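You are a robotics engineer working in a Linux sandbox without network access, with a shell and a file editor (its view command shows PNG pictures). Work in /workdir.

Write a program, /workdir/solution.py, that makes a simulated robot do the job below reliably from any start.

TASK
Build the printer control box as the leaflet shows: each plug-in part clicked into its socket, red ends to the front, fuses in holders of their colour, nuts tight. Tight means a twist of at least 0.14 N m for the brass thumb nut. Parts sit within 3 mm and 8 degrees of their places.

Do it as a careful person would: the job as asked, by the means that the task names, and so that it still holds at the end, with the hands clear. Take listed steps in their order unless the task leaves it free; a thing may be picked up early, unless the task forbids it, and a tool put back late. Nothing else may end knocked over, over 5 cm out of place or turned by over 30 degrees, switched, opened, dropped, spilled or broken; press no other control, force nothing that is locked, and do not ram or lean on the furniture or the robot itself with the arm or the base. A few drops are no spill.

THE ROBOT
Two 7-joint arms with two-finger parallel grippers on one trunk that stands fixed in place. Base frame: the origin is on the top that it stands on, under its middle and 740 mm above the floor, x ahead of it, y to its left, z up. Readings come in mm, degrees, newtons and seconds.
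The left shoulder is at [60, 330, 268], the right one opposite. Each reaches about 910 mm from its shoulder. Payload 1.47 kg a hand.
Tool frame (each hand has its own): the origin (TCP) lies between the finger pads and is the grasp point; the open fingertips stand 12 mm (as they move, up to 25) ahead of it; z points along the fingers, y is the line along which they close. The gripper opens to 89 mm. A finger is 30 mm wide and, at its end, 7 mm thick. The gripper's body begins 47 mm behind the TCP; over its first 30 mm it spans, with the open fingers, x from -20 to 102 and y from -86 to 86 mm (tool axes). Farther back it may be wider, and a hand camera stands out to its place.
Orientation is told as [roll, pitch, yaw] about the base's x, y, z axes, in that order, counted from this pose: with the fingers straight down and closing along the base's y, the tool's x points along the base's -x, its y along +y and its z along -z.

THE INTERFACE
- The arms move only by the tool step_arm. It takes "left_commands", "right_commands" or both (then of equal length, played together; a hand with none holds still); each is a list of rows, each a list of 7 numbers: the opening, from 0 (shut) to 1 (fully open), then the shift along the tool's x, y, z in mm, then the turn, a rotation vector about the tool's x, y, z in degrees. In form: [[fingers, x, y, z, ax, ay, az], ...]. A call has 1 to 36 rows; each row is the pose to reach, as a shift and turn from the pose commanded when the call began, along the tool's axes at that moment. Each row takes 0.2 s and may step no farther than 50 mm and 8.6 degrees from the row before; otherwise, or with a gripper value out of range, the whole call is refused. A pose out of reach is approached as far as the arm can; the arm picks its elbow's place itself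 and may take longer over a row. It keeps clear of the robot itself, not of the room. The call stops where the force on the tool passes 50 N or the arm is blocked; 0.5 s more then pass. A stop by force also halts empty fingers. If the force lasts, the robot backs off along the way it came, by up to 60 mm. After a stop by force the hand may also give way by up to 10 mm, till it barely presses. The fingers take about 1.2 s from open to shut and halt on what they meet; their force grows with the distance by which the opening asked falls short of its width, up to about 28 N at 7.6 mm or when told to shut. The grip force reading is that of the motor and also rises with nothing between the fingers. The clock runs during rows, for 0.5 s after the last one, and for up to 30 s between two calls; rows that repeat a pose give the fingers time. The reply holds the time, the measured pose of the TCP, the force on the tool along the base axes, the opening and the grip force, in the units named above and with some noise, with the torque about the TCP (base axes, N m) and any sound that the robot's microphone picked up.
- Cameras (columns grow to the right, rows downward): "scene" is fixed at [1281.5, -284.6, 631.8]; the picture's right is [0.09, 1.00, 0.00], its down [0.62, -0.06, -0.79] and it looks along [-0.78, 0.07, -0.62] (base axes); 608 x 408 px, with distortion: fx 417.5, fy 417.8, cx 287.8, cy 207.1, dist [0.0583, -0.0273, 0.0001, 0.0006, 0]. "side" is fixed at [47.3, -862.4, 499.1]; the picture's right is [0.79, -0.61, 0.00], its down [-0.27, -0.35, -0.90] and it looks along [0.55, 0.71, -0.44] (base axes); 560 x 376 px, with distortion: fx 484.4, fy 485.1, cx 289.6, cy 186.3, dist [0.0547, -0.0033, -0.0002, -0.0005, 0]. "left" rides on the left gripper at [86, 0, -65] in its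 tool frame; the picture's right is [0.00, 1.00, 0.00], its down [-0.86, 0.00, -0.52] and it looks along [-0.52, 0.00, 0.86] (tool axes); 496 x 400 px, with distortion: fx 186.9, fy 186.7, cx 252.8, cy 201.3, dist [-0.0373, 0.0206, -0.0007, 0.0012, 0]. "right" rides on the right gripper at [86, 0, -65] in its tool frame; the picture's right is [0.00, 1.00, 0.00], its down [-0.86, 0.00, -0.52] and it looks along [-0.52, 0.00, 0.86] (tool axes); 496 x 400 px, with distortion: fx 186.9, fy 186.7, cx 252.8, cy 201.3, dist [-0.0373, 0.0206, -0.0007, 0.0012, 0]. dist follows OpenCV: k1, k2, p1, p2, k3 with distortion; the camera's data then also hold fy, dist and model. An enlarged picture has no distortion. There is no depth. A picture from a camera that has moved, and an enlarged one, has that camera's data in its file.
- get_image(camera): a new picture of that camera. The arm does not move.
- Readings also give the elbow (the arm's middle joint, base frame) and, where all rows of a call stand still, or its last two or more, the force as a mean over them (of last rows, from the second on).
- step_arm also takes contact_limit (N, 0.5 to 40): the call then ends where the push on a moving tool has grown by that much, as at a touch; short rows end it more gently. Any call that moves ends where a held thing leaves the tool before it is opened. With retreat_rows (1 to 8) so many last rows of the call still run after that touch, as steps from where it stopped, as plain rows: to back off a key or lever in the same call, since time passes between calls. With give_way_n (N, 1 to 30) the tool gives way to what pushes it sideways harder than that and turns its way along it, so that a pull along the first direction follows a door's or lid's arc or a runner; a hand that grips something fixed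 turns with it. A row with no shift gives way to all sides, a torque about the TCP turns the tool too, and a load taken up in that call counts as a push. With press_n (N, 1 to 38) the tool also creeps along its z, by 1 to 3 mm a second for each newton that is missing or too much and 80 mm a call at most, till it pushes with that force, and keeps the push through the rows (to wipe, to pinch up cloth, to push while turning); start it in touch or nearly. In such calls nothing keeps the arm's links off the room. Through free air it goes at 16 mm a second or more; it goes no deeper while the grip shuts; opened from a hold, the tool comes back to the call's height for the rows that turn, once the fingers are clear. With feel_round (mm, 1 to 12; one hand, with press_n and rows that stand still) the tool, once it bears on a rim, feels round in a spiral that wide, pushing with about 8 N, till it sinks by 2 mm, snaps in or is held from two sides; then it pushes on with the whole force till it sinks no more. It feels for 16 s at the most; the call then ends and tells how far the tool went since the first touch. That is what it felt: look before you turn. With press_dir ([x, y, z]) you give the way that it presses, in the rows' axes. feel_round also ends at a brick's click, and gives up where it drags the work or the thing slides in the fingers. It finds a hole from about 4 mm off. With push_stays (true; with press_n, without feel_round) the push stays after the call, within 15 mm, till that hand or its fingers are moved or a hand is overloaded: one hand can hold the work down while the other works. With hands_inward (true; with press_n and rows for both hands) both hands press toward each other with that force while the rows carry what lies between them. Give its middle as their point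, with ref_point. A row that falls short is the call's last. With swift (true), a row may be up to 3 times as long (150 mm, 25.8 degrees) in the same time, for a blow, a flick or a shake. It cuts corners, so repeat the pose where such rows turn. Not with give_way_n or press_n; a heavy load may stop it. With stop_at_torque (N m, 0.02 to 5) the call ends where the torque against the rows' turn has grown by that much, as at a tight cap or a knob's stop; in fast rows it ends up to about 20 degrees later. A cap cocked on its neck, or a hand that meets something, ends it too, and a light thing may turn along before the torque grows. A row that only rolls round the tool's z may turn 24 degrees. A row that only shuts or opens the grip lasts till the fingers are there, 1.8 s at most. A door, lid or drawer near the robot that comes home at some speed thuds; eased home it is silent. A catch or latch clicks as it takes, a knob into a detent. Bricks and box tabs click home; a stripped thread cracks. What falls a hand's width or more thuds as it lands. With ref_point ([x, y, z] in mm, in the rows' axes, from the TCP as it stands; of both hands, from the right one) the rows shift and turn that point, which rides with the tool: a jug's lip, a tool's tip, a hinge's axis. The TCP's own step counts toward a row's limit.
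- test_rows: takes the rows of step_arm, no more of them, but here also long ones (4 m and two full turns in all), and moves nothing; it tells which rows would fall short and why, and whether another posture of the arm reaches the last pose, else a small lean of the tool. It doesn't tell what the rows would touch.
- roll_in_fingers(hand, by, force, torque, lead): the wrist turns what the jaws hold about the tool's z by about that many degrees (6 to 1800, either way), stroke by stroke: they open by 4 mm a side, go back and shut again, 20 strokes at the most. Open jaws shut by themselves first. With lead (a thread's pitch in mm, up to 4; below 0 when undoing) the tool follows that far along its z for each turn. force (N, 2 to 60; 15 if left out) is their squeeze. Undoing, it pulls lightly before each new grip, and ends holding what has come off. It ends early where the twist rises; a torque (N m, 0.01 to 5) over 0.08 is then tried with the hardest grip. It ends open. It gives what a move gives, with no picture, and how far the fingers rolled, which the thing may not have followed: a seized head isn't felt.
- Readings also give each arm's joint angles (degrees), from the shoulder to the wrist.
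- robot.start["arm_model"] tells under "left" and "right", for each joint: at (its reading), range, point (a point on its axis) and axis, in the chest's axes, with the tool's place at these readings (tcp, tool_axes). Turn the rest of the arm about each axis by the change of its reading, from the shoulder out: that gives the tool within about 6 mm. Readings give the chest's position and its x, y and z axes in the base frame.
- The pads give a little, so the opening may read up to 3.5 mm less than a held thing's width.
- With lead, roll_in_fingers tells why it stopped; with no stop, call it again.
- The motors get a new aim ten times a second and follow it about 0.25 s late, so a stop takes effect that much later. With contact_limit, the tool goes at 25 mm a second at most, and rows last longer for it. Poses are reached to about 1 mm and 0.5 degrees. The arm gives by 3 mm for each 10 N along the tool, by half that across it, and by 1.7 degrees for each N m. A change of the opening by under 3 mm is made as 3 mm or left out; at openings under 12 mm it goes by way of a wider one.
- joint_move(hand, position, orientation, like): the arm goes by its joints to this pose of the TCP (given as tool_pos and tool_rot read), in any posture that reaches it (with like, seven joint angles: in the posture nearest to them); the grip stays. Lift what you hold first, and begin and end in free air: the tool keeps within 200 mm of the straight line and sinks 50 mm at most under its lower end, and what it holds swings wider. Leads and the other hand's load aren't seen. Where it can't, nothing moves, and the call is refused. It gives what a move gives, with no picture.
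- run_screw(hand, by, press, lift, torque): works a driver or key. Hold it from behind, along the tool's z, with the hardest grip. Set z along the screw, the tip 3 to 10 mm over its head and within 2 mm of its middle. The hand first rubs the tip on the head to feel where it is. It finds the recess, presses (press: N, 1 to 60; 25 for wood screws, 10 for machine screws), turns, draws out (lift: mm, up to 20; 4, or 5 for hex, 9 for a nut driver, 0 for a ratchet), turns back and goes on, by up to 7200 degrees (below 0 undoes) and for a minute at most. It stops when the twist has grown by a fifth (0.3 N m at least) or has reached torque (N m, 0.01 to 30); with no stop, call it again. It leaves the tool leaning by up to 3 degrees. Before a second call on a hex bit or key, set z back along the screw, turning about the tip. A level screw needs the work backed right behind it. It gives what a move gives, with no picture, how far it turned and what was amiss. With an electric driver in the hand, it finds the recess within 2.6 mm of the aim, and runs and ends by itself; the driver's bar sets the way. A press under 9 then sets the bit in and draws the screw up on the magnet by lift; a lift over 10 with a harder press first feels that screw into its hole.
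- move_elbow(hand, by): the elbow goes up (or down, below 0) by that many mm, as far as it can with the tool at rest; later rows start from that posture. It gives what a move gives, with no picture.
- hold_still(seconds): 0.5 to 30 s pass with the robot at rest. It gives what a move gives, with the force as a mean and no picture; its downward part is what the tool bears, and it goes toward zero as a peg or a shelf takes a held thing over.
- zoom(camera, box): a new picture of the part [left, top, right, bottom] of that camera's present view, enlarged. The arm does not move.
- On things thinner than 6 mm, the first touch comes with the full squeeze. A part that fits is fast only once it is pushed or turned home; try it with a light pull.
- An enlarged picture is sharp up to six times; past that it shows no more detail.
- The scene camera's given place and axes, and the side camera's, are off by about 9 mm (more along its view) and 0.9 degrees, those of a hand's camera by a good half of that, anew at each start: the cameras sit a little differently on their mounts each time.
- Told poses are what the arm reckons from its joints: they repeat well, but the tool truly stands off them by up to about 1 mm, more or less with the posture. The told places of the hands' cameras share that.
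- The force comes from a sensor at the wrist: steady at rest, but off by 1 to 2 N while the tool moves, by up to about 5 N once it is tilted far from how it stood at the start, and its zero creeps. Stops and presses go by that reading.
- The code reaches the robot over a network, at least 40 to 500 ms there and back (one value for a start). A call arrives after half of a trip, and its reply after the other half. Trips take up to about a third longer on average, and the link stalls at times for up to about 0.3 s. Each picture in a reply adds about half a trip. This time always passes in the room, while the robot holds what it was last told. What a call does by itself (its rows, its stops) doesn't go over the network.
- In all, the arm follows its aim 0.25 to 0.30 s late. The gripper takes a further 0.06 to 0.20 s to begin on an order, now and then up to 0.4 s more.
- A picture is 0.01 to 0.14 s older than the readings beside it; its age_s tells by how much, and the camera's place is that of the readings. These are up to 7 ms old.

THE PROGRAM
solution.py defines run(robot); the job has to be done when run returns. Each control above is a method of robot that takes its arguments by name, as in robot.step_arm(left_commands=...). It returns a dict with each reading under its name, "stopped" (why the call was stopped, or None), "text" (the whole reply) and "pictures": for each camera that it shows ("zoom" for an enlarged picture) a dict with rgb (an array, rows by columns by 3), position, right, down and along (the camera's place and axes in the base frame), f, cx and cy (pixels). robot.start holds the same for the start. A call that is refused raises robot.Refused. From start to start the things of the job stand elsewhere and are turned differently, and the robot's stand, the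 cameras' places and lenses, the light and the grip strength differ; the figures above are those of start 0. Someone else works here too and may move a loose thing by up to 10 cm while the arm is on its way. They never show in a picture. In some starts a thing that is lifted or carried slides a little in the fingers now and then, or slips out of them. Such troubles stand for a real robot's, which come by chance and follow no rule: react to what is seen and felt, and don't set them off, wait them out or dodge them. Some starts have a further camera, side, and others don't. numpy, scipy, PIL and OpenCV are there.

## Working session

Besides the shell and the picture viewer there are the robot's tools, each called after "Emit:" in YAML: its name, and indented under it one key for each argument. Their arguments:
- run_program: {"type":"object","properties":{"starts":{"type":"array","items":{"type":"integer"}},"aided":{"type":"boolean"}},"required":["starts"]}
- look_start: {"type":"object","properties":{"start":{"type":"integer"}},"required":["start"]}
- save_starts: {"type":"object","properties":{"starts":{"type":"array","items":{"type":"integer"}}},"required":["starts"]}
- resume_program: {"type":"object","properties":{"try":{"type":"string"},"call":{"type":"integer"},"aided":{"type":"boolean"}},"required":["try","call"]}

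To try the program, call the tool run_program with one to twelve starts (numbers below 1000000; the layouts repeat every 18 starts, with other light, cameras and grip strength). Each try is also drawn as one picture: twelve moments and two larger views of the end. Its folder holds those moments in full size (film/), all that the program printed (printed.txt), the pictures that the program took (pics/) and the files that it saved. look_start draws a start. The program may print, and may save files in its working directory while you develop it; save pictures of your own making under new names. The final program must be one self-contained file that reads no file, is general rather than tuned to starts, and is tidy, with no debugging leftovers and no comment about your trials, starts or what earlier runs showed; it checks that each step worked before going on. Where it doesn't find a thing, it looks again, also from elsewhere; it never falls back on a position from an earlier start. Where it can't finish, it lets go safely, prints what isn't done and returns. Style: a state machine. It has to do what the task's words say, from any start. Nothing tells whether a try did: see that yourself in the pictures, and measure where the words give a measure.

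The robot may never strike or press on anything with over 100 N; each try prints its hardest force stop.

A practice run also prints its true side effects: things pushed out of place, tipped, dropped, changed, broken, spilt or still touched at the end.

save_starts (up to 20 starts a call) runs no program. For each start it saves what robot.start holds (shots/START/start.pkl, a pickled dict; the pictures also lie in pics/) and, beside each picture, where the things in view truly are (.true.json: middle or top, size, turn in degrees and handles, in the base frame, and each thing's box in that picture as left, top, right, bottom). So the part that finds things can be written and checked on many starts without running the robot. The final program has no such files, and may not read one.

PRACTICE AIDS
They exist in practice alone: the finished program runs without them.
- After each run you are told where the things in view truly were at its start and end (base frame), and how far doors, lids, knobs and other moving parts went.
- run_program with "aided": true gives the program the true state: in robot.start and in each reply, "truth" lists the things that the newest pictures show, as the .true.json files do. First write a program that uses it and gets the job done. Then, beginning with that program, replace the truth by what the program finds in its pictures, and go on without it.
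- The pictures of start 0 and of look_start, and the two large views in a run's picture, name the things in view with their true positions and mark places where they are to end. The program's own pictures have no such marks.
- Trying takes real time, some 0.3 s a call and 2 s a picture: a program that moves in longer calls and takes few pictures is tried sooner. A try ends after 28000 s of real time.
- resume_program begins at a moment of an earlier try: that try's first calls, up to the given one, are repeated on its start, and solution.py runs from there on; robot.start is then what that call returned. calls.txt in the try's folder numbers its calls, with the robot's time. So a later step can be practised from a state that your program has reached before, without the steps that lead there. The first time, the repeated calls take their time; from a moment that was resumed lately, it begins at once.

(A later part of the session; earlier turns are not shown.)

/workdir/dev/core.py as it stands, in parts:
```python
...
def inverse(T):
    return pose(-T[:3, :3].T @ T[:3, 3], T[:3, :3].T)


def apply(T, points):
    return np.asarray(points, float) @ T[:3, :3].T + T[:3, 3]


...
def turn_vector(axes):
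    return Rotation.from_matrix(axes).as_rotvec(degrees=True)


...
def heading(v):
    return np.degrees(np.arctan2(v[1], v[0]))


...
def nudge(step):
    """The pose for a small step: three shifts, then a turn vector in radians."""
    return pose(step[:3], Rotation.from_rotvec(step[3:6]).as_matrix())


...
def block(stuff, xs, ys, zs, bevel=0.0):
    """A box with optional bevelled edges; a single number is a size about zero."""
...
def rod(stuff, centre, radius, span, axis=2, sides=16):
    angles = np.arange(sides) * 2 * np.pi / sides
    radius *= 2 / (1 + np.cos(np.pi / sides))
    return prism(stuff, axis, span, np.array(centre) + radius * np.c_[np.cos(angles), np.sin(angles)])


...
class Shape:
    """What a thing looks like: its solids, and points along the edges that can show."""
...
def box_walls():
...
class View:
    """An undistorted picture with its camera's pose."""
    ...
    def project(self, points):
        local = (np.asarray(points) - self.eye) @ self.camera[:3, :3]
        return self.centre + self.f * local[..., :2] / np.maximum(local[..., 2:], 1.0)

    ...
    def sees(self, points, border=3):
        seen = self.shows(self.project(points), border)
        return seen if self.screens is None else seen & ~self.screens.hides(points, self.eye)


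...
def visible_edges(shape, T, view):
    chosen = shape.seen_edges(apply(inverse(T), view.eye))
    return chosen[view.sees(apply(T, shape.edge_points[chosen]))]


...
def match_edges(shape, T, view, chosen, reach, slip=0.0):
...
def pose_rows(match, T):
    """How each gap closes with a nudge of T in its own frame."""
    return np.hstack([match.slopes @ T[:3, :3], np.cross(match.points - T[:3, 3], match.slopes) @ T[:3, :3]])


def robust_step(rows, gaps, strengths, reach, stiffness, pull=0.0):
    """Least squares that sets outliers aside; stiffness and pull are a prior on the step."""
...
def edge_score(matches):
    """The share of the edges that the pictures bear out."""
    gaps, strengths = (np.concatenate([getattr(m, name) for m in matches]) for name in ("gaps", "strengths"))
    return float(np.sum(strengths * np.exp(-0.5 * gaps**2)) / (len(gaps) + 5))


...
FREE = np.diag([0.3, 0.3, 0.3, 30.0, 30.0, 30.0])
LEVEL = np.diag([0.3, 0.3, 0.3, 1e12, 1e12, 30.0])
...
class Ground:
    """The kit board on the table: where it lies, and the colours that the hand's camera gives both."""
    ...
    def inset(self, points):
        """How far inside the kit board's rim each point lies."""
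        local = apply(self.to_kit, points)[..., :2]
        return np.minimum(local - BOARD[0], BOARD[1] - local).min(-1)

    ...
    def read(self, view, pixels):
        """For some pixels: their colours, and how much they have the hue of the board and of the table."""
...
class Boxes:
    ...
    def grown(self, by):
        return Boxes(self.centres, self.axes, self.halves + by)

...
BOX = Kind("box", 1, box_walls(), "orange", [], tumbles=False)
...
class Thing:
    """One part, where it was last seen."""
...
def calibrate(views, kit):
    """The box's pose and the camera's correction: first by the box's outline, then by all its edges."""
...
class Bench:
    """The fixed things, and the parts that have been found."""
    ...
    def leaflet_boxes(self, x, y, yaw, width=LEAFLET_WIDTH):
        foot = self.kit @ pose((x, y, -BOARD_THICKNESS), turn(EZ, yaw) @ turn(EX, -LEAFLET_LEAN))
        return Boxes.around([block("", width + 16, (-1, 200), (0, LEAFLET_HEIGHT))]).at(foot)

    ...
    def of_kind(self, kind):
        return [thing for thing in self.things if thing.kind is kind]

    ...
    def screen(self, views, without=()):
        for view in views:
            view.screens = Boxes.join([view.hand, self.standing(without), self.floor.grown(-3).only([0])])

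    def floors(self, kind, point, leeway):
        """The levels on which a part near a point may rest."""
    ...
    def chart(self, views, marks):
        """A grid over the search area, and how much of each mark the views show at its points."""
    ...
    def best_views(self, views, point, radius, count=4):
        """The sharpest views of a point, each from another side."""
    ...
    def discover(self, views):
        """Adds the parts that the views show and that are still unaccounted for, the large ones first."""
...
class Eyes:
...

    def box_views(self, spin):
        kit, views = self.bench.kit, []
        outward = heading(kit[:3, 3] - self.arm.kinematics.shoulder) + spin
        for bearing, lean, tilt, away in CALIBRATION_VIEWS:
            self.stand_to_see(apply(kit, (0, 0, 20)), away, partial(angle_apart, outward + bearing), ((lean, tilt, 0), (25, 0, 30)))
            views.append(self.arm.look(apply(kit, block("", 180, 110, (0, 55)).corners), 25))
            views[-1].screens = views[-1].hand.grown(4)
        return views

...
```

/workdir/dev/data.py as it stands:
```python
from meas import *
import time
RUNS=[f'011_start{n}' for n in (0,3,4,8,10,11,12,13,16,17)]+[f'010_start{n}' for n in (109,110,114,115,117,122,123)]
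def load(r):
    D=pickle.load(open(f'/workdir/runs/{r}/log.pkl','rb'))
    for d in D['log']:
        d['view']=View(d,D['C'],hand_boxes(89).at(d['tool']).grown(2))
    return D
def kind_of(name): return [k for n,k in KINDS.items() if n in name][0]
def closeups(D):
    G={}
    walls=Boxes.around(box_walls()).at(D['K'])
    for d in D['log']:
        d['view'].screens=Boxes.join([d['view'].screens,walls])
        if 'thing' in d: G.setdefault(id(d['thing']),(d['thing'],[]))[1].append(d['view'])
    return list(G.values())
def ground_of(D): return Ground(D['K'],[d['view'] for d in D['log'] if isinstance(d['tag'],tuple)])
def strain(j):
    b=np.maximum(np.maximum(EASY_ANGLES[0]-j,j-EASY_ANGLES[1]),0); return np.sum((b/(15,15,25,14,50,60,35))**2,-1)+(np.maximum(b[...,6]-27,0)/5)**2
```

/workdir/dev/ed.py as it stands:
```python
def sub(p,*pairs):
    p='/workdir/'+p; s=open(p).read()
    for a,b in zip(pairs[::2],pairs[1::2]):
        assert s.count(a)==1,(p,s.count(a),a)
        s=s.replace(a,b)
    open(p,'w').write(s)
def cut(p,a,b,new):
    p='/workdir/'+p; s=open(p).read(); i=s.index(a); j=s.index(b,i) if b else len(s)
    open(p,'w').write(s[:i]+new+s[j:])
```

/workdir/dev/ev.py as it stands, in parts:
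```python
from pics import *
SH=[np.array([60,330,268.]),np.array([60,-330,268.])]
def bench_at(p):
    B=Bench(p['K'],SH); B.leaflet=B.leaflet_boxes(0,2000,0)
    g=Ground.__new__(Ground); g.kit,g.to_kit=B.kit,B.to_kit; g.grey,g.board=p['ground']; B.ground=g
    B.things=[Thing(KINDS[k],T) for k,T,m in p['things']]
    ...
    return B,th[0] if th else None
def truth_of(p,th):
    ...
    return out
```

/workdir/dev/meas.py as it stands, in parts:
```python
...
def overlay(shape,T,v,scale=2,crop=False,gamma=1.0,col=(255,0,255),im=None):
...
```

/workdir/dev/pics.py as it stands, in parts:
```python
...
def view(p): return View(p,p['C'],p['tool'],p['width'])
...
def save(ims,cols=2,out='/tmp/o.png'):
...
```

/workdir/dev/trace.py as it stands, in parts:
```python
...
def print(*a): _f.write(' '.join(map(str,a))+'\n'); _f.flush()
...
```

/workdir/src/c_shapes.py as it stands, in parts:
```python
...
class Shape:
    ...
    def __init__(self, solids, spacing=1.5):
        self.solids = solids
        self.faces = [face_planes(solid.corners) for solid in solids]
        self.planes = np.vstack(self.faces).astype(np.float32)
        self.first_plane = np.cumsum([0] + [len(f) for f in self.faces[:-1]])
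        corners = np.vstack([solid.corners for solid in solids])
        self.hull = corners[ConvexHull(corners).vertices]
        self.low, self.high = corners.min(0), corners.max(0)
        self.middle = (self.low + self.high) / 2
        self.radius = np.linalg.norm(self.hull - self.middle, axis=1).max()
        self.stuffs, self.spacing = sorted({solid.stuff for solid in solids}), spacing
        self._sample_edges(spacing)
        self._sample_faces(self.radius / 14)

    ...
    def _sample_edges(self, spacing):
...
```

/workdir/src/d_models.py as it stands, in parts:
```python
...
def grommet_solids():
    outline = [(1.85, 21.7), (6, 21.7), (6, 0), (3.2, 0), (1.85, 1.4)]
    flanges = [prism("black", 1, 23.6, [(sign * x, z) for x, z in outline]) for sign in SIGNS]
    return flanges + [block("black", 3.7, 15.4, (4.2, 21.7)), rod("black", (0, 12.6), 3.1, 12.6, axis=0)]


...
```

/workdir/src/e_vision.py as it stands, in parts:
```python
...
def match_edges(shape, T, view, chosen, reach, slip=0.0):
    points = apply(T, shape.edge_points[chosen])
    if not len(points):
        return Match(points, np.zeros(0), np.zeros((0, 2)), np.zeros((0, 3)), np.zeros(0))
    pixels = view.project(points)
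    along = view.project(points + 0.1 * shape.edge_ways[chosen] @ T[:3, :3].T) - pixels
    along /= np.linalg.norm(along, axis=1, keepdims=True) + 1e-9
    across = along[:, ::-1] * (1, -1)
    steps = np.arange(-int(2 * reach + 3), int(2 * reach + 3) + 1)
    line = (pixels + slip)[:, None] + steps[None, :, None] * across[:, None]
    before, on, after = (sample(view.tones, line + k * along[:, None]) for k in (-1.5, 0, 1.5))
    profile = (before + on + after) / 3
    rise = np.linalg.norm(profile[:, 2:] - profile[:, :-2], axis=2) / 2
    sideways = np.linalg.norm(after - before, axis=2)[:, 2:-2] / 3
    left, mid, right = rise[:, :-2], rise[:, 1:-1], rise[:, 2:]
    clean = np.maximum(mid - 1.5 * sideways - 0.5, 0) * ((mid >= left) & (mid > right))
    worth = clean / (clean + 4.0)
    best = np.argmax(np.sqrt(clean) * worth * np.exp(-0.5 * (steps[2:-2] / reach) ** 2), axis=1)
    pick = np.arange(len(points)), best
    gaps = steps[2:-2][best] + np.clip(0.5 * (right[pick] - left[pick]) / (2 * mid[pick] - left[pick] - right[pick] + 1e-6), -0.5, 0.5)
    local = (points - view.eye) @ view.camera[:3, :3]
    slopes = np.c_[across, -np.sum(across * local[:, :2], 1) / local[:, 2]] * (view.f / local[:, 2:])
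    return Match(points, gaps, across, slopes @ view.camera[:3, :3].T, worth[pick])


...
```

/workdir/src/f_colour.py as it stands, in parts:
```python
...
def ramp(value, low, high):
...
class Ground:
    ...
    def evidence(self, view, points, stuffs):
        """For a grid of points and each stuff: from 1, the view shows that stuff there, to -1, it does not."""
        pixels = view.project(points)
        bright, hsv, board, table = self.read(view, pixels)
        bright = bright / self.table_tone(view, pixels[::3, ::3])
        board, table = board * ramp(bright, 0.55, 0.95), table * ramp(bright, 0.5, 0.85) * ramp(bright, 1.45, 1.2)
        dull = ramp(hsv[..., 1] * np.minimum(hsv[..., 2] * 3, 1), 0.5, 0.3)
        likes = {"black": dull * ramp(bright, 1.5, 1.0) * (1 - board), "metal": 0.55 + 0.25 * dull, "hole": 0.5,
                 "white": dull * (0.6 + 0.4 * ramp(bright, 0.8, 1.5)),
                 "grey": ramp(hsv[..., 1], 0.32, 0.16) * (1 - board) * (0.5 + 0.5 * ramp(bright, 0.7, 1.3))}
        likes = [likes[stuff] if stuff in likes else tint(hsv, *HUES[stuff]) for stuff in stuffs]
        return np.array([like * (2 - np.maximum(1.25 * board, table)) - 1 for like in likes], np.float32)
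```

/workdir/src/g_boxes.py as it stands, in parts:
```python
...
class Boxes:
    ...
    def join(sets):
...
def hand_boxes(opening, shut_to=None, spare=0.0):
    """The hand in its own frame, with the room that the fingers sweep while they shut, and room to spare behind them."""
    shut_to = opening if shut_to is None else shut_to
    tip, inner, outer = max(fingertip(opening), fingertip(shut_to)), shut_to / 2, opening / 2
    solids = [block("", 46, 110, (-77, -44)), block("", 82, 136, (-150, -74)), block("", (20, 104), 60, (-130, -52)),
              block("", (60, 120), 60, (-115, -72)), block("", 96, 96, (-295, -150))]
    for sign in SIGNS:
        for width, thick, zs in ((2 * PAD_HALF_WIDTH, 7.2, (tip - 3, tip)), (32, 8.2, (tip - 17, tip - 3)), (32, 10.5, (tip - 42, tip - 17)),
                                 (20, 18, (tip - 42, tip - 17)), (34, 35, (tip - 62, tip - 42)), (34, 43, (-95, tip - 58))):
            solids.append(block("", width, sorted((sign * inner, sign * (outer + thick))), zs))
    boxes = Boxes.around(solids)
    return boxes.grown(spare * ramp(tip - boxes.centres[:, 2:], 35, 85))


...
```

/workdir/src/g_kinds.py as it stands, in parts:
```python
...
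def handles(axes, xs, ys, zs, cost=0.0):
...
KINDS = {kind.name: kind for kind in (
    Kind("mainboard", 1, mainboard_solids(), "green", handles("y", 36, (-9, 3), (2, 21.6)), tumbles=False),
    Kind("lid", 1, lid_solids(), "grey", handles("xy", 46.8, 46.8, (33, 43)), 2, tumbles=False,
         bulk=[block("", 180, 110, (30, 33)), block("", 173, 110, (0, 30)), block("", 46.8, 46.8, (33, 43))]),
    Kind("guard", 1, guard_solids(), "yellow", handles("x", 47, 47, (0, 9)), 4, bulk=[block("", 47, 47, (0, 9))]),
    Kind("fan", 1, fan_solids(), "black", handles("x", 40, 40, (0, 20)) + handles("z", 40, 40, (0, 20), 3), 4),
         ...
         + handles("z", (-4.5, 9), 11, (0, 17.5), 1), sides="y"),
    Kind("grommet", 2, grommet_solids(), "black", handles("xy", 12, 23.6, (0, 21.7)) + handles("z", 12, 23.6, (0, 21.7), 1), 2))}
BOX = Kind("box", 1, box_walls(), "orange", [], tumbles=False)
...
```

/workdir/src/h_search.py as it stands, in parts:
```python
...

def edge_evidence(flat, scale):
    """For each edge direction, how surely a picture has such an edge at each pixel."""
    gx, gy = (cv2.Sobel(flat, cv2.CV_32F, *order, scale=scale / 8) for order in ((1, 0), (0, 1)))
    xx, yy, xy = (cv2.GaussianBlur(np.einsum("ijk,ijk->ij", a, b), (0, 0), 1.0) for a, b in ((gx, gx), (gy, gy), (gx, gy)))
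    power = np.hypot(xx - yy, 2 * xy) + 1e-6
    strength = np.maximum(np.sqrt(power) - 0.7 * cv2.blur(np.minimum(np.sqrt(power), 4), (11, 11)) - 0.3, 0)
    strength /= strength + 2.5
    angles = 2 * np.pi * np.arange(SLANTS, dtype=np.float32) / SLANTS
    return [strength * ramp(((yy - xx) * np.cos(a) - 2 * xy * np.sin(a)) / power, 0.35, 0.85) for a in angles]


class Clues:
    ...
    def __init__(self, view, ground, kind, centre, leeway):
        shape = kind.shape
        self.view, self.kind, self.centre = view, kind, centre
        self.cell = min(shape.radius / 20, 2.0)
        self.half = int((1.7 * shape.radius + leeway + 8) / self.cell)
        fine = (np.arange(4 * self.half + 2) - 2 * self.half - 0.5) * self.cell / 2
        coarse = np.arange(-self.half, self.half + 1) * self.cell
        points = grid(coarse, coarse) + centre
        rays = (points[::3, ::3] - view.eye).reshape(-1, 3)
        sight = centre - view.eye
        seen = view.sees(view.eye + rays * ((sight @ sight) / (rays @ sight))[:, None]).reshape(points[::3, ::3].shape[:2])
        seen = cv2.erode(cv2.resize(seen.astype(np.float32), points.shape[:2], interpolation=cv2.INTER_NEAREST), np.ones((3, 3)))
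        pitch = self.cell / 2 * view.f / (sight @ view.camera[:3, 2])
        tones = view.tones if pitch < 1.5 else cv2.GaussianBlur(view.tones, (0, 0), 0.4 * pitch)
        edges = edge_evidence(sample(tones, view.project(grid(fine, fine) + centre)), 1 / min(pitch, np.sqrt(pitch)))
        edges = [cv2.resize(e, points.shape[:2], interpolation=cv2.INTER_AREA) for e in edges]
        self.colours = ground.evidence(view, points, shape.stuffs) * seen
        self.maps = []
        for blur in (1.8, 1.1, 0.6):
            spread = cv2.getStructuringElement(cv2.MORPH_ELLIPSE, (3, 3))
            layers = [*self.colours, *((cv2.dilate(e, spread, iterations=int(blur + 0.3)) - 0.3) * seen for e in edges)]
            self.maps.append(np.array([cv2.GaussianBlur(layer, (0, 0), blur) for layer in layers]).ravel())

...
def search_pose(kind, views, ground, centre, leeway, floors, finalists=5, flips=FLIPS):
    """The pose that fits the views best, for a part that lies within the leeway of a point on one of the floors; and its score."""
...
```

```bash
cd /workdir && cat > /tmp/e.py <<'EOF'
from ed import *
sub('src/d_models.py','''    return flanges + [block("black", 3.7, 15.4, (4.2, 21.7)), rod("black", (0, 12.6), 3.1, 12.6, axis=0)]''',
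'''    eye = [rod("black", (0, 12.75), 5.65, 13.3, axis=0, sides=20), rod("black", (0, 12.75), 3.35, 13.5, axis=0)]
    return flanges + eye + [block("black", 5, 15.4, (4.2, 21.7))]''')
sub('src/g_kinds.py','''handles("z", 12, 23.6, (0, 21.7), 1), 2))}''','''handles("z", 12, 23.6, (0, 21.7), 1), 2,
         bulk=[block("", 12, 23.6, (0, 21.7))]))}''')
sub('src/g_boxes.py','(32, 10.5, (tip - 42, tip - 17))','(32, 11, (tip - 42, tip - 17))','(20, 18, (tip - 42, tip - 17))','(20, 18, (tip - 42, tip - 27))')
EOF
PYTHONPATH=dev python3 /tmp/e.py; python3 dev/build.py dev/trace.py; cat > dev/sv.py <<'EOF'
# survey datasets
from ev import *
import data,os,time
from multiprocessing import Pool
OLD=data.RUNS; NEW=sorted(p.split('/')[-2] for p in glob.glob('/workdir/runs/0[2-9][0-9]_*/pics.pkl') if p.split('/')[-2][:3]>'021' and os.path.getsize(p)>4e7)
def survey(r):
    c=f'/tmp/sv_{r}.pkl'
    if not os.path.exists(c):
        if r in OLD:
            D=pickle.load(open(f'/workdir/runs/{r}/log.pkl','rb')); P=[dict(d,C=D['C'],K=D['K'],width=89.) for d in D['log'] if isinstance(d['tag'],tuple)]
        else:
            P=[]; f=open(f'/workdir/runs/{r}/pics.pkl','rb')
            while True:
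                p=pickle.load(f)
                if p['tag']=='survey_views' and not p['things']: P.append(p)
                elif P: break
        pickle.dump(P,open(c,'wb'))
    P=pickle.load(open(c,'rb')); tr={}
    for p in P:
        for t in p.get('truth') or []: tr[(t['name'],)+tuple((np.array(t['centre'])/8).round()[:2])]=t
    return P[0]['K'],[view(p) for p in P],list(tr.values())
def job(r):
    K,vs,truth=survey(r); B=Bench(K,SH); t0=time.process_time()
    B.ground=Ground(K,vs); B.discover(vs); s=f'{r[:4]}{r[9:]} L{int(r[9:])%18} {time.process_time()-t0:.0f}s n={len(B.things)}'
    for t in B.things:
        d=[np.linalg.norm((t.middle-x['centre'])[:2]) for x in truth if t.kind.name in x['name']]
        if t.score<0.55 or d and min(d)>4 or t.kind.name=='grommet' and B.ground.inset(t.middle)<0: s+=f' {t.kind.name}{apply(B.to_kit,t.middle)[:2].round()}{t.score:.2f}'+(f' d{min(d):.0f}' if d else '')
    return s+''.join(f' MISSING {k.name}' for k in KINDS.values() if len(B.of_kind(k))<k.count)
if __name__=='__main__':
    with Pool(2) as p:
        for s in p.imap(job,[r for r in OLD+NEW if len(sys.argv)<2 or any(r.endswith('start'+a) or r.startswith(a+'_') for a in sys.argv[1:])]): print(s,flush=True)
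EOF
cat > /tmp/d.py <<'EOF'
from sv import *
ims=[]
for r in ('010_start110','011_start11','010_start122','022_start2','025_start182'):
    K,vs,truth=survey(r); B=Bench(K,SH); B.ground=Ground(K,vs); B.leaflet=B.leaflet_boxes(0,2000,0); B.screen(vs)
    c=[np.array(t['centre'],float) for t in truth if 'grommet' in t['name'] and B.ground.inset(np.array(t['centre'],float))<0][0]
    bv=B.best_views(vs,c,12)
    for v in (bv*4)[:4]:
        q=v.project(c).astype(int); h=int(45*v.f/np.linalg.norm(v.eye-c)); im=np.pad(v.rgb,((h,h),(h,h),(0,0)))[q[1]:q[1]+2*h,q[0]:q[0]+2*h]; ims.append(cv2.resize(im,(190,190)))
save(ims,10)
EOF
dev/py /tmp/d.py; dev/py sv.py 110 11 122 2 182 123 183
```

```text
011_11 L11 35s n=20 grommet[ 29. 193.]0.65 d0
010_110 L2 38s n=20 driver[-377.    8.]0.51 d1 wifi[ 322. -123.]0.52 d2 grommet[385. -40.]0.49 d477
010_122 L14 19s n=20 grommet[ 96. 181.]0.44 d1
010_123 L15 35s n=20 mainboard[-205.  107.]0.51 d2 nut[ 35. 119.]0.43 relay[ 288. -152.]0.75 d5 driver[-339.  -86.]0.67 d5 driver[-264. -147.]0.61 d6 driver[-88. -90.]0.61 d6 driver[-142.    6.]0.38 d3 terminal[-204. -125.]0.71 d5 terminal[-225.  -37.]0.68 d5 terminal[-151.  -64.]0.46 d4 red fuse[136. -66.]0.44 d3 wifi[316. -95.]0.50 d5
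022_2 L2 30s n=20 grommet[-65. 184.]0.58 d0
025_182 L2 29s n=20 grommet[-42. 182.]0.51 d23
025_183 L3 39s n=19 mainboard[-205.  104.]0.54 d1 guard[260. -83.]0.34 driver[-380.  -19.]0.45 d3 wifi[350.   8.]0.44 d2 MISSING yellow fuse
```

View /tmp/o.png

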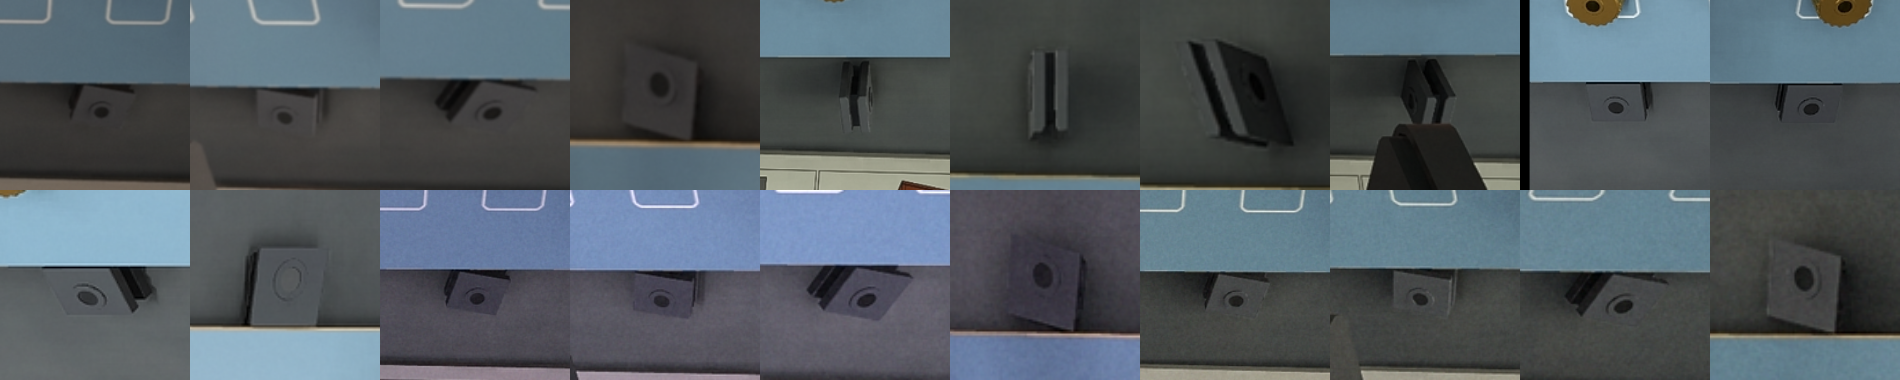

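```bash
cd /workdir && cat > /tmp/e.py <<'EOF'
from ed import *
sub('src/c_shapes.py','''        self._sample_edges(spacing)
''','''        self.contrast = 1.3 if self.stuffs == ["black"] else 4.0  # of an edge that counts as half seen
        self._sample_edges(spacing)
''')
sub('src/e_vision.py','clean / (clean + 4.0)','clean / (clean + shape.contrast)')
sub('src/h_search.py','def edge_evidence(flat, scale):','def edge_evidence(flat, scale, contrast):','strength /= strength + 2.5','strength /= strength + 0.62 * contrast','1 / min(pitch, np.sqrt(pitch)))','1 / min(pitch, np.sqrt(pitch)), shape.contrast)')
sub('src/f_colour.py','table * ramp(bright, 0.5, 0.85) * ramp(bright, 1.45, 1.2)','table * ramp(bright, -0.2, 0.6) * ramp(bright, 1.45, 1.2)','ramp(bright, 1.5, 1.0) * (1 - board)','ramp(bright, 2.0, 1.3) * (1 - board)')
EOF
PYTHONPATH=dev python3 /tmp/e.py; python3 dev/build.py dev/trace.py; dev/py sv.py 110 11 122 2 182 183
cat > dev/cv.py <<'EOF'
# close views: cv.py kinds [runs]
from sv import *
def groups(r):
    c=f'/tmp/cv_{r}.pkl'
    if not os.path.exists(c):
        f=open(f'/workdir/runs/{r}/pics.pkl','rb'); P=[]
        try:
            while len(P)<520: P.append(pickle.load(f))
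        except (EOFError,pickle.UnpicklingError): pass
        pickle.dump([(p,P[i+1]) for i,p in enumerate(P[:-1]) if p['tag']=='close_views' and P[i-1]['tag']!='close_views' and P[i+1]['tag']=='close_views'],open(c,'wb'))
    return pickle.load(open(c,'rb'))
def cjob(r):
    s=r[:4]+r[9:]+':'
    for g in groups(r):
        B,th=bench_at(g[0])
        if th.kind.name not in sys.argv[1].split(','): continue
        vs=[view(p) for p in g]; B.screen(vs,[th]); tr=truth_of(g[1],th)
        for lee in (10,30):
            th2=Thing(th.kind,*search_pose(th.kind,vs,B.ground,th.middle,lee,B.floors(th.kind,th.middle,lee)))
            d=np.linalg.norm((th2.middle-tr['centre'])[:2]) if tr else 0
            s+=(' ' if lee==10 else '>')+f'{th2.score*100:.0f}'+('t' if B.ground.inset(th2.middle)<0 else '')+(f'(#{g[0]["n"]} d{d:.0f})' if d>2.5 else '')
            if th2.score>0.62: break
    return s
if __name__=='__main__':
    with Pool(2) as p:
        for s in p.imap(cjob,[r for r in NEW if len(sys.argv)<3 or any(r.endswith('start'+a) or r.startswith(a+'_') for a in sys.argv[2:])]): print(s,flush=True)
EOF
dev/py cv.py grommet,fan,lid
```

```text
011_11 L11 34s n=20 grommet[ 29. 193.]0.64 d0
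010_110 L2 30s n=20 driver[-377.    8.]0.49 d1 wifi[ 322. -123.]0.52 d2 grommet[-67. 245.]0.44 d62
010_122 L14 20s n=20 grommet[ 96. 181.]0.48 d1
022_2 L2 30s n=20 grommet[-104.  252.]0.62 d79
025_182 L2 30s n=20 grommet[-65. 184.]0.45 d0
025_183 L3 40s n=19 mainboard[-205.  104.]0.54 d1 guard[260. -83.]0.34 driver[-380.  -19.]0.34 d3 wifi[350.   8.]0.44 d2 MISSING yellow fuse
022_0: 101 107 98 107
022_1:
022_2:
022_3:
022_4: 107 99 99 115
022_5:
025_181:
025_182: 106 26t(#269 d25)>59t 31t(#274 d25)>55t 15t(#294 d314)>20t(#294 d321) 37t(#304 d25)>55t 33t(#309 d24)>66t 39t(#314 d24)>54t 38t(#319 d24)>66t 32t(#324 d26)>45t 34t(#329 d24)>66t 32t(#334 d25)>60t 31t(#339 d25)>62t 120 124 88
025_183:
025_185: 117 108 102 106
025_187:
```

```bash
cd /workdir && cat > /tmp/d.py <<'EOF'
from sv import *
import core
def one(a):
    r,name=a; K,vs,truth=survey(r); B=Bench(K,SH); B.ground=Ground(K,vs); ims=[]; big=[]
    c0=Bench.candidates
    def cand(s,views,points,chart,kinds):
        f=c0(s,views,points,chart,kinds)
        if kinds[0].name==name:
            big.append(cv2.resize(np.dstack([(255*np.clip(chart[::-1],0,1)).astype('uint8')]*3),(800,400)))
            print(r,[(apply(B.to_kit,t.middle)[:2].round().tolist(),round(float(t.score),2)) for t in f])
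            for t in sorted([t for t in f if t.score<0.8],key=lambda t:-t.score)[:2]:
                for v in (s.best_views(views,t.middle,12)*3)[:3]:
                    q=v.project(t.middle).astype(int); h=int(45*v.f/np.linalg.norm(v.eye-t.middle)); im=np.pad(overlay(t.kind.shape,t.pose,v,1),((h,h),(h,h),(0,0)))[q[1]:q[1]+2*h,q[0]:q[0]+2*h]; ims.append(cv2.resize(im,(200,200)))
        return f
    Bench.candidates=cand; B.discover(vs); Bench.candidates=c0
    ims=(ims+[0*ims[0]]*6)
    return np.hstack([big[0],np.vstack([np.hstack(ims[:3]),np.hstack(ims[3:6])])])
with Pool(2) as p: save(p.map(one,[('010_start110','grommet'),('022_start2','grommet'),('025_start183','guard')]),1)
EOF
dev/py /tmp/d.py
```

```text
022_start2 [([-74.0, 90.0], 1.02), ([-65.0, 184.0], 0.52), ([404.0, -51.0], 0.27), ([105.0, 234.0], 0.46), ([428.0, -59.0], 0.36), ([164.0, 230.0], 0.49), ([146.0, 226.0], 0.49), ([190.0, 224.0], 0.43), ([-104.0, 252.0], 0.62)]
010_start110 [([-75.0, 90.0], 0.89), ([-65.0, 184.0], 0.37), ([385.0, -40.0], 0.31), ([-183.0, 250.0], 0.34), ([-130.0, 244.0], 0.37), ([-154.0, 238.0], 0.35), ([-117.0, 224.0], 0.35), ([-67.0, 245.0], 0.44), ([-91.0, 226.0], 0.38)]
025_start183 [([109.0, 102.0], -0.09), ([260.0, -83.0], 0.34), ([34.0, 110.0], -0.16), ([176.0, -58.0], -0.15)]
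```

View /tmp/o.png

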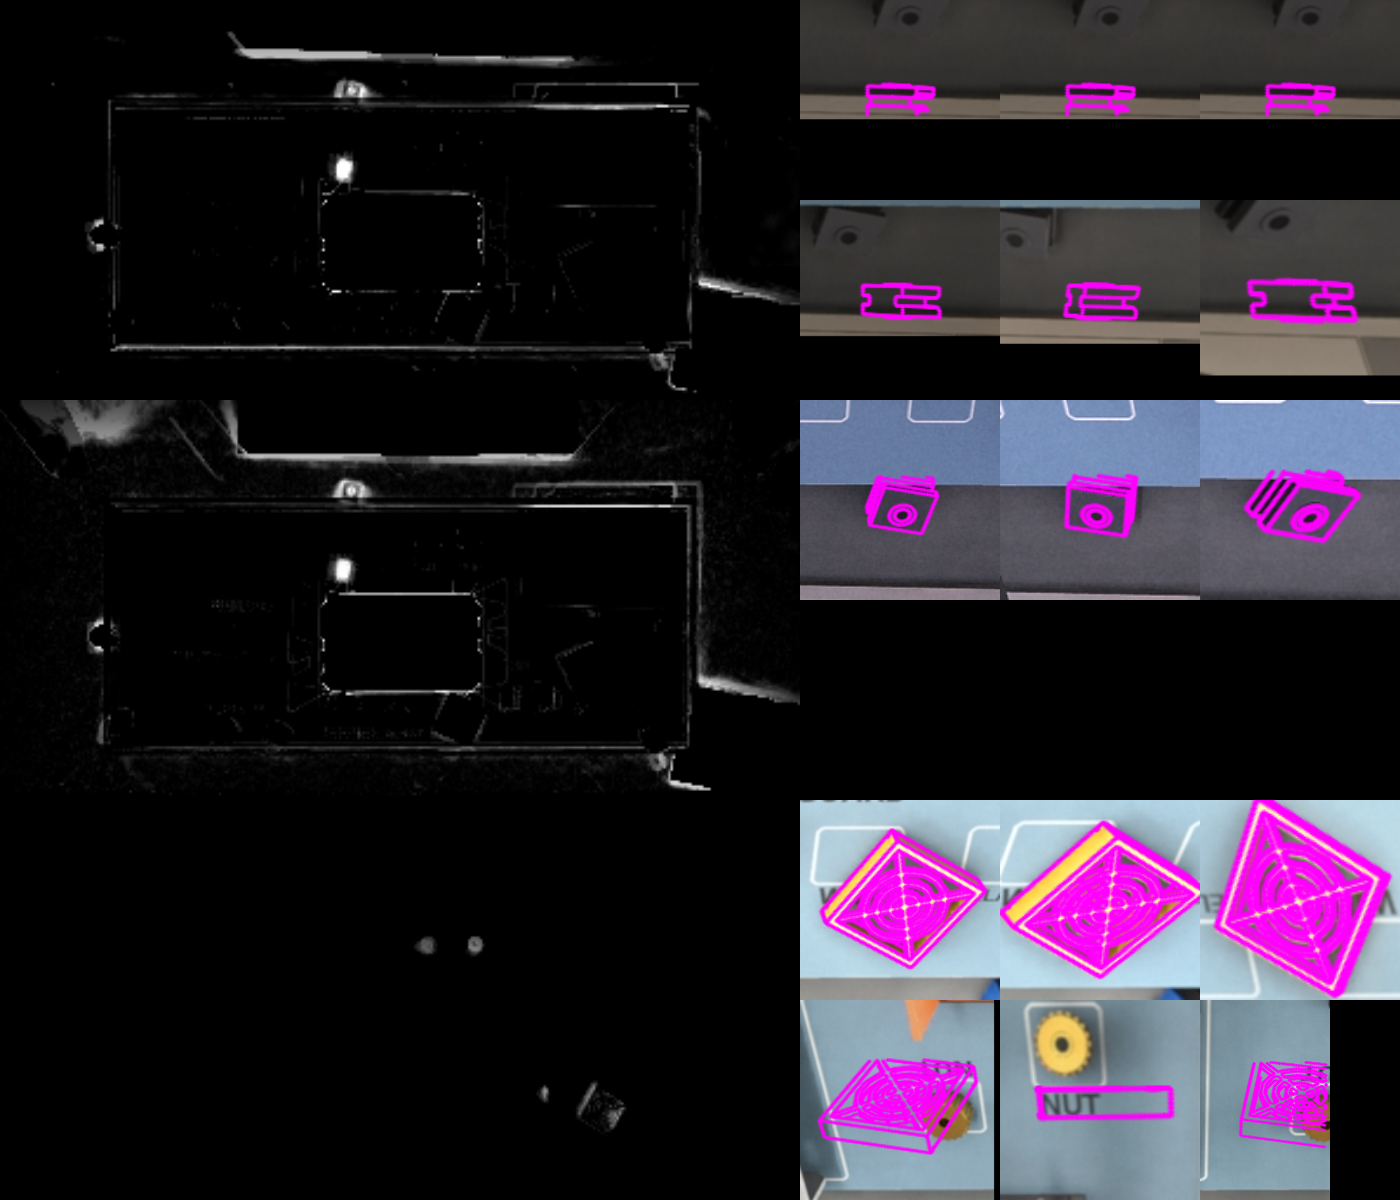

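```bash
cd /workdir && cat > /tmp/d.py <<'EOF'
from sv import *
for r in ('025_start183','010_start123'):
  K,vs,truth=survey(r); B=Bench(K,SH); G=B.ground=Ground(K,vs); B.screen(vs); print(G.grey,G.board)
  for t in truth:
    if any(n in t['name'] for n in ('yellow','wifi','red')):
        c=np.array(t['centre'],float)+(0,0,9*(t.get('tilt',0)<30)); print(t['name'],[(v.rgb[tuple(v.project(c).astype(int)[::-1])].tolist(),[round(float(x),2) for x in G.read(v,v.project(c)[None,None])[1][0,0]]) for v in B.best_views(vs,c,10,3)])
D=pickle.load(open('/workdir/runs/010_start123/log.pkl','rb')); V=[View(d,None,d['tool'],89.) for d in D['log'] if d['tag']=='box']
for v in V: v.screens=v.hand.grown(4)
k,c,s=calibrate(V,D['K']); print(len(V),s,k[:3,3],D['K'][:3,3],c[:3,3],D['C'][:3,3],turn_vector(c[:3,:3]),turn_vector(D['C'][:3,:3]))
save([overlay(BOX.shape,k,v,1) for v in V],3)
EOF
dev/py /tmp/d.py
```

```text
[1.01 1.   0.98] [1.08 1.29 1.42]
red fuse [([192, 53, 41], [4.28, 0.73, 0.82]), ([255, 156, 143], [4.87, 0.4, 0.99]), ([247, 73, 58], [4.31, 0.74, 0.96])]
yellow fuse [([212, 199, 149], [49.33, 0.31, 0.84]), ([217, 206, 117], [53.69, 0.4, 0.91]), ([238, 217, 163], [44.01, 0.28, 0.92])]
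wifi module [([165, 159, 153], [16.46, 0.04, 0.65]), ([150, 145, 140], [20.84, 0.04, 0.59]), ([137, 123, 118], [10.27, 0.11, 0.55])]
[0.97 1.   1.04] [1.19 1.44 1.58]
red fuse [([99, 78, 91], [347.86, 0.29, 0.46]), ([160, 48, 53], [358.9, 0.65, 0.66]), ([167, 136, 142], [355.8, 0.25, 0.57])]
yellow fuse [([49, 49, 45], [44.58, 0.39, 0.33]), ([176, 139, 46], [43.41, 0.69, 0.74]), ([135, 119, 56], [45.95, 0.57, 0.49])]
wifi module [([70, 69, 74], [323.21, 0.03, 0.3]), ([88, 104, 117], [202.87, 0.19, 0.45]), ([89, 92, 95], [225.39, 0.0, 0.38])]
6 0.5486871161056073 [ 523.34 -249.95    7.35] [ 523.34 -249.95    7.36] [-1.29 -2.95 -1.21] [-1.29 -2.95 -1.21] [ 0.07  0.72 -0.22] [ 0.07  0.72 -0.21]
```

View /tmp/o.png

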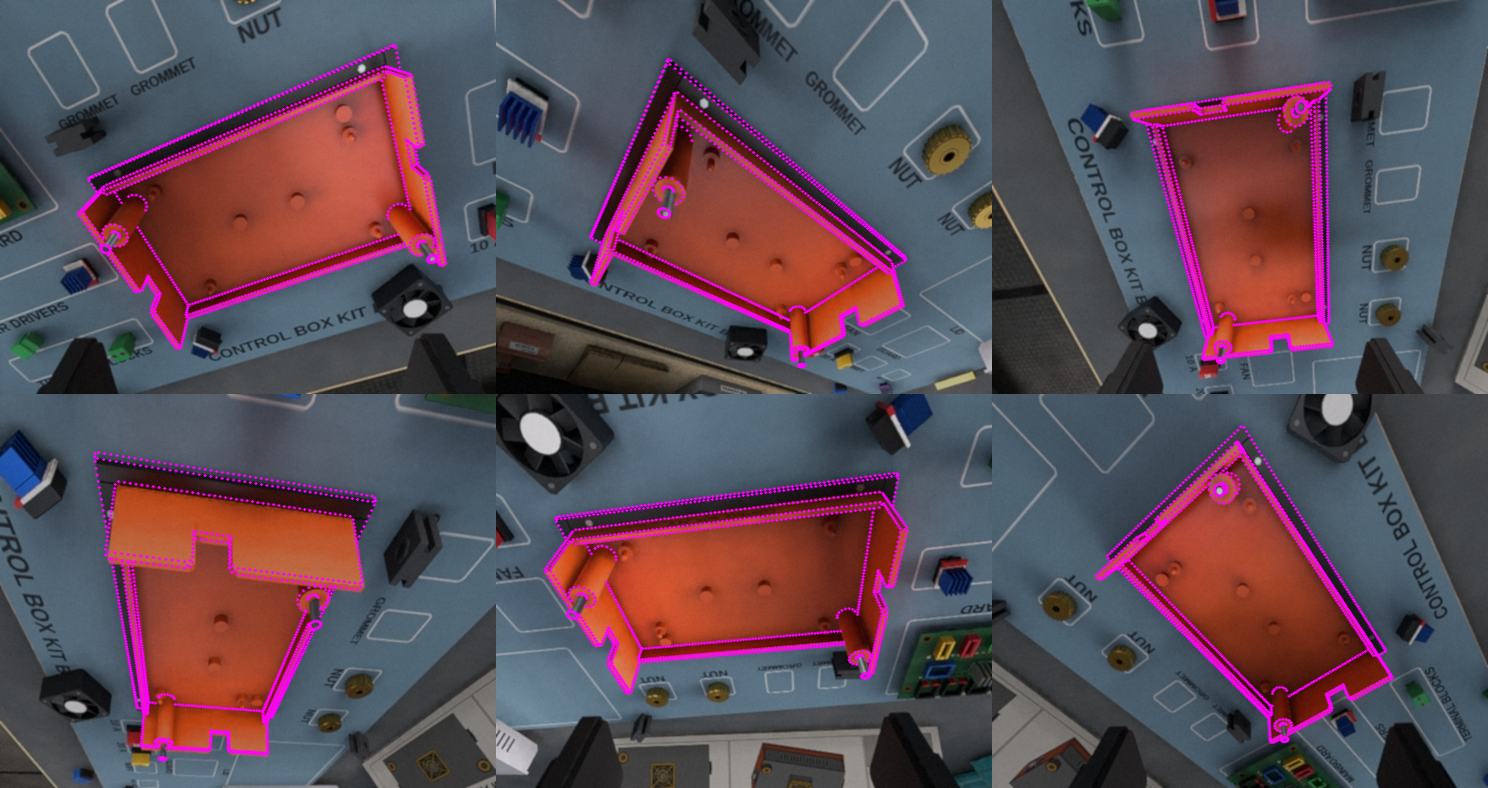

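```bash
cd /workdir && cat > /tmp/d.py <<'EOF'
from sv import *
r='010_start123'
K,vs,truth=survey(r); B=Bench(K,SH); G=B.ground=Ground(K,vs); B.screen(vs); P=pickle.load(open(f'/tmp/sv_{r}.pkl','rb'))
for t in [t for t in truth if 'terminal' in t['name'] or 'relay' in t['name']][:4]:
    c=np.array(t['centre'],float); kind=data.kind_of(t['name']); print(t['name'],apply(B.to_kit,c).round())
    for i,v in enumerate(vs):
        if v.sees(c[None],40)[0] and v.f>300:
            T,s=search_pose(kind,[v],G,c,10,B.floors(kind,c,10)); m=Thing(kind,T).middle
            print('   ',i,apply(B.to_kit,v.eye).round(),round(v.f),P[i].get('age_s'),round(s,2),np.degrees((v.project(m)-v.project(c))/v.f).round(2),((v.project(c)-v.centre)/v.f).round(2))
EOF
dev/py /tmp/d.py | head -30
```

```text
terminal block [-229.  -33.    7.]
    2 [-224. -105.  316.] 371 0.099 0.91 [-0.26  0.08] [ 0.01 -0.32]
    6 [   1. -104.  315.] 380 0.113 0.96 [-0.31 -1.06] [ 0.75 -0.32]
    24 [ -2. 145. 315.] 734 0.104 0.94 [0.74 0.66] [-0.66 -0.03]
    32 [-301.  144.  316.] 800 0.118 0.95 [ 0.46 -0.18] [ 0.19 -0.02]
terminal block [-209. -123.    7.]
    2 [-224. -105.  316.] 371 0.099 1.01 [-0.76  0.04] [-0.07 -0.69]
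    6 [   1. -104.  315.] 380 0.113 0.96 [-0.73 -1.06] [ 0.81 -0.67]
    24 [ -2. 145. 315.] 734 0.104 0.91 [0.75 0.41] [-0.53  0.17]
    32 [-301.  144.  316.] 800 0.118 0.87 [ 0.63 -0.27] [0.21 0.17]
terminal block [-155.  -62.   12.]
    2 [-224. -105.  316.] 371 0.099 0.63 [-0.4   0.47] [-0.25 -0.43]
    4 [-224. -105.  316.] 361 0.119 0.49 [-0.95  0.55] [-0.25 -0.43]
    6 [   1. -104.  315.] 380 0.113 0.74 [-0.62 -0.86] [ 0.54 -0.42]
    8 [   1. -105.  315.] 374 0.099 0.78 [-0.54 -0.94] [ 0.54 -0.42]
    24 [ -2. 145. 315.] 734 0.104 0.87 [0.73 0.39] [-0.44  0.05]
    32 [-301.  144.  316.] 800 0.118 0.88 [ 0.62 -0.41] [0.38 0.05]
blue relay [ 283. -155.   -3.]
    10 [   1. -105.  316.] 365 0.109 0.74 [-0.49  1.26] [-1.16 -0.85]
    14 [ 201. -105.  316.] 376 0.097 0.82 [-1.95 -0.81] [-0.34 -0.84]
    16 [ 201. -105.  316.] 366 0.117 0.7 [-0.84  0.2 ] [-0.34 -0.84]
    20 [198. 145. 315.] 804 0.097 0.77 [ 0.66 -0.14] [0.18 0.21]
    28 [ -2. 145. 315.] 747 0.111 0.74 [ 0.8  -0.48] [0.64 0.21]
```

```bash
cd /workdir && cat > dev/cal.py <<'EOF'
from sv import *
def boxviews(r):
    c=f'/tmp/bv_{r}.pkl'
    if not os.path.exists(c):
        if r in OLD: P=[d for d in pickle.load(open(f'/workdir/runs/{r}/log.pkl','rb'))['log'] if d['tag']=='box']
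        else: f=open(f'/workdir/runs/{r}/pics.pkl','rb'); P=[p for p in (pickle.load(f) for _ in range(9)) if p['tag']=='box_views']
        pickle.dump(P,open(c,'wb'))
    V=[View(d,None,d['tool'],89.) for d in pickle.load(open(c,'rb'))]
    for v in V: v.screens=v.hand.grown(4)
    return V
walls=Shape(box_walls(),3.0)
def refine(views,kit,correction,reaches):
    for reach in reaches:
        for view in views: view.camera = view.told @ correction
        matches = [match_edges(walls, kit, view, visible_edges(walls, kit, view), reach) for view in views]
        rows = np.vstack([np.hstack([pose_rows(m, kit), -pose_rows(m, view.camera)]) for m, view in zip(matches, views)])
        step = robust_step(rows, np.concatenate([m.gaps for m in matches]), np.concatenate([m.strengths for m in matches]), reach, block_diag(LEVEL, FREE))
        kit, correction = kit @ nudge(step[:6]), correction @ nudge(step[6:])
    return kit, correction, edge_score(matches)
def kjob(r):
    K,vs,truth=survey(r); V=boxviews(r); mb=[t for t in truth if 'mainboard' in t['name']][0]
    def rep(k,c,s): return f" | {s:.2f} yaw{(heading(k[:3,0])-mb['yaw']+180)%360-180:5.2f} mb"+str((apply(inverse(k),mb['centre'])-(-205,105,18.8)).round(1))
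    a=calibrate(V,K); b=refine(V,*a[:2],[3,2,2,1.3]*5)
    for v in vs: v.screens=v.hand.grown(4)
    vs=[v for v in vs if v.sees(apply(K,BOX.shape.hull)).mean()>0.5]
    c=refine(V+vs,*b[:2],[6,5,4,3,3,2,2,1.5,1.3,1.3])
    return r[9:].rjust(3)+rep(*a)+rep(*b)+rep(*c)+' '+str(turn_vector(c[1][:3,:3]).round(1))
if __name__=='__main__':
    with Pool(2) as p:
        for s in p.imap(kjob,OLD+NEW): print(re.sub(' +',' ',s),flush=True)
EOF
dev/py cal.py
```

```text
 0 | 0.70 yaw-0.33 mb[-0.6 1.4 0.1] | 0.70 yaw-0.32 mb[-0.6 1.5 0.1] | 0.63 yaw-0.62 mb[-1.1 0.3 -0.1] [0.3 0.5 0.2]
 3 | 0.72 yaw 0.07 mb[ 1.2 1.7 -0.1] | 0.72 yaw 0.08 mb[ 1.2 1.7 -0.1] | 0.63 yaw-0.26 mb[ 0.6 0.4 -0.3] [-0.3 0.3 -0.2]
 4 | 0.70 yaw 0.43 mb[-0.8 0.6 -0.3] | 0.70 yaw 0.43 mb[-0.8 0.6 -0.3] | 0.64 yaw 0.40 mb[-1. 0.6 -0.4] [ 0.3 -0.3 -0.9]
 8 | 0.64 yaw 0.50 mb[-0.2 0.4 0.4] | 0.64 yaw 0.50 mb[-0.2 0.4 0.4] | 0.59 yaw 0.31 mb[-0.5 -0.2 0.4] [ 0.4 0.4 -0.1]
 10 | 0.69 yaw-0.34 mb[0.1 0. 0.8] | 0.69 yaw-0.34 mb[0.1 0. 0.8] | 0.64 yaw-0.38 mb[-0.1 -0.1 0.8] [-0.5 1. 0.1]
 11 | 0.70 yaw-0.12 mb[-0.1 0. 0. ] | 0.70 yaw-0.12 mb[-0.1 0. 0. ] | 0.64 yaw-0.08 mb[-0. 0.2 -0.2] [-0.1 1. -0.2]
 12 | 0.58 yaw-0.00 mb[-0.8 0. -0.6] | 0.59 yaw-0.00 mb[-0.8 0. -0.6] | 0.54 yaw-0.04 mb[-0.9 -0.1 -0.8] [-0.1 -0.2 -0.3]
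 13 | 0.70 yaw 0.42 mb[-0.1 0.5 -0.2] | 0.70 yaw 0.41 mb[-0.1 0.5 -0.2] | 0.64 yaw 0.52 mb[ 0.1 0.9 -0.5] [ 0.2 -0.1 -0. ]
 16 | 0.61 yaw 0.38 mb[1.4 1.4 0.2] | 0.61 yaw 0.40 mb[1.5 1.5 0.2] | 0.58 yaw 0.24 mb[1. 1.1 0.2] [ 0.4 -0.6 -0.4]
 17 | 0.69 yaw 0.57 mb[0.2 0.3 0.5] | 0.69 yaw 0.56 mb[0.2 0.3 0.6] | 0.65 yaw 0.48 mb[0.1 0. 0.4] [ 0.3 -0. 0.2]
109 | 0.68 yaw 0.05 mb[ 0. -0.6 0.1] | 0.68 yaw 0.05 mb[ 0. -0.6 0.1] | 0.67 yaw 0.14 mb[ 0.1 -0.2 0. ] [-0.2 -0.7 0.2]
110 | 0.64 yaw 0.46 mb[ 1.1 1. -0.2] | 0.64 yaw 0.46 mb[ 1.1 1. -0.2] | 0.62 yaw-0.02 mb[ 0.3 -0.7 0. ] [-0.3 0.2 -0.1]
114 | 0.61 yaw 0.49 mb[0.2 1.6 0.8] | 0.61 yaw 0.50 mb[0.3 1.7 0.8] | 0.60 yaw-0.05 mb[-0.7 -0.4 1. ] [ 0.5 -0. 0.2]
115 | 0.63 yaw-0.35 mb[0.2 0.6 0.1] | 0.63 yaw-0.35 mb[0.2 0.6 0. ] | 0.63 yaw-0.49 mb[-0.1 0.1 0.2] [ 0.4 -0.7 0.1]
117 | 0.69 yaw-0.79 mb[-1.3 -1.2 -0.1] | 0.69 yaw-0.79 mb[-1.3 -1.2 -0.1] | 0.68 yaw-0.55 mb[-0.9 -0.2 -0. ] [ 0.1 -0.4 -0. ]
122 | 0.74 yaw-0.44 mb[ 0.1 -0.2 1.1] | 0.74 yaw-0.43 mb[ 0.1 -0.2 1.1] | 0.72 yaw-0.32 mb[0.2 0.4 1.2] [ 0.6 0.5 -0.1]
123 | 0.55 yaw 0.81 mb[0.4 4.2 0.8] | 0.55 yaw 0.88 mb[ 0.4 4.5 -0.6] | 0.53 yaw-0.14 mb[-1.4 0.9 -0.9] [0.2 0.4 0.7]
 0 | 0.69 yaw-0.37 mb[-0.6 1.3 0.1] | 0.70 yaw-0.36 mb[-0.6 1.4 0.1] | 0.64 yaw-0.61 mb[-1.1 0.4 0. ] [0.4 0.5 0.1]
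 1 | 0.68 yaw 0.65 mb[ 1.3 1.3 -0.8] | 0.68 yaw 0.66 mb[ 1.4 1.3 -0.8] | 0.63 yaw 0.14 mb[ 0.4 -0.6 -1. ] [ 0. 0.5 -0. ]
 2 | 0.68 yaw 0.12 mb[-0.1 0.4 0.1] | 0.68 yaw 0.12 mb[-0.1 0.4 0.1] | 0.65 yaw-0.13 mb[-0.5 -0.3 -0.1] [-0.2 0.7 -0.1]
 3 | 0.70 yaw-0.18 mb[0.7 0.6 0.3] | 0.70 yaw-0.17 mb[0.7 0.7 0.3] | 0.64 yaw-0.30 mb[0.5 0.3 0.4] [-0.3 0.3 -0.1]
 4 | 0.68 yaw 0.51 mb[-0.7 1. -0. ] | 0.68 yaw 0.52 mb[-0.6 1. -0. ] | 0.65 yaw 0.42 mb[-0.9 0.7 -0.1] [ 0.3 -0.2 -0.9]
 5 | 0.64 yaw-0.01 mb[-0.1 0.1 0. ] | 0.64 yaw-0.01 mb[-0.1 0.1 0. ] | 0.60 yaw-0.22 mb[-0.6 -0.6 -0.2] [-0. -0.1 -0.4]
181 | 0.62 yaw 0.04 mb[ 0.6 -1.2 0.4] | 0.62 yaw 0.04 mb[ 0.6 -1.2 0.4] | 0.59 yaw 0.16 mb[ 0.8 -0.7 0.4] [ 0.2 -0.2 -0.2]
182 | 0.70 yaw-0.35 mb[-0.1 -0.8 -0.3] | 0.70 yaw-0.35 mb[-0.1 -0.8 -0.3] | 0.66 yaw-0.03 mb[ 0.6 0.4 -0.3] [ 0.1 0.2 -0.6]
183 | 0.64 yaw-0.77 mb[-0.6 -2. -0.1] | 0.64 yaw-0.77 mb[-0.6 -2. -0.1] | 0.58 yaw-0.28 mb[ 0.3 -0.2 -0.1] [ 0. 0. -0.2]
185 | 0.64 yaw-0.73 mb[-1.4 -2.3 3.2] | 0.64 yaw-0.71 mb[-1.4 -2.2 3.1] | 0.61 yaw-0.16 mb[-0.2 -0.3 3.5] [-0.1 -0. -0.4]
187 | 0.66 yaw-0.70 mb[-0.3 -1.1 0.9] | 0.66 yaw-0.69 mb[-0.3 -1.1 1. ] | 0.63 yaw-0.53 mb[-0.1 -0.5 1. ] [-0.5 -0.8 0.3]
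```

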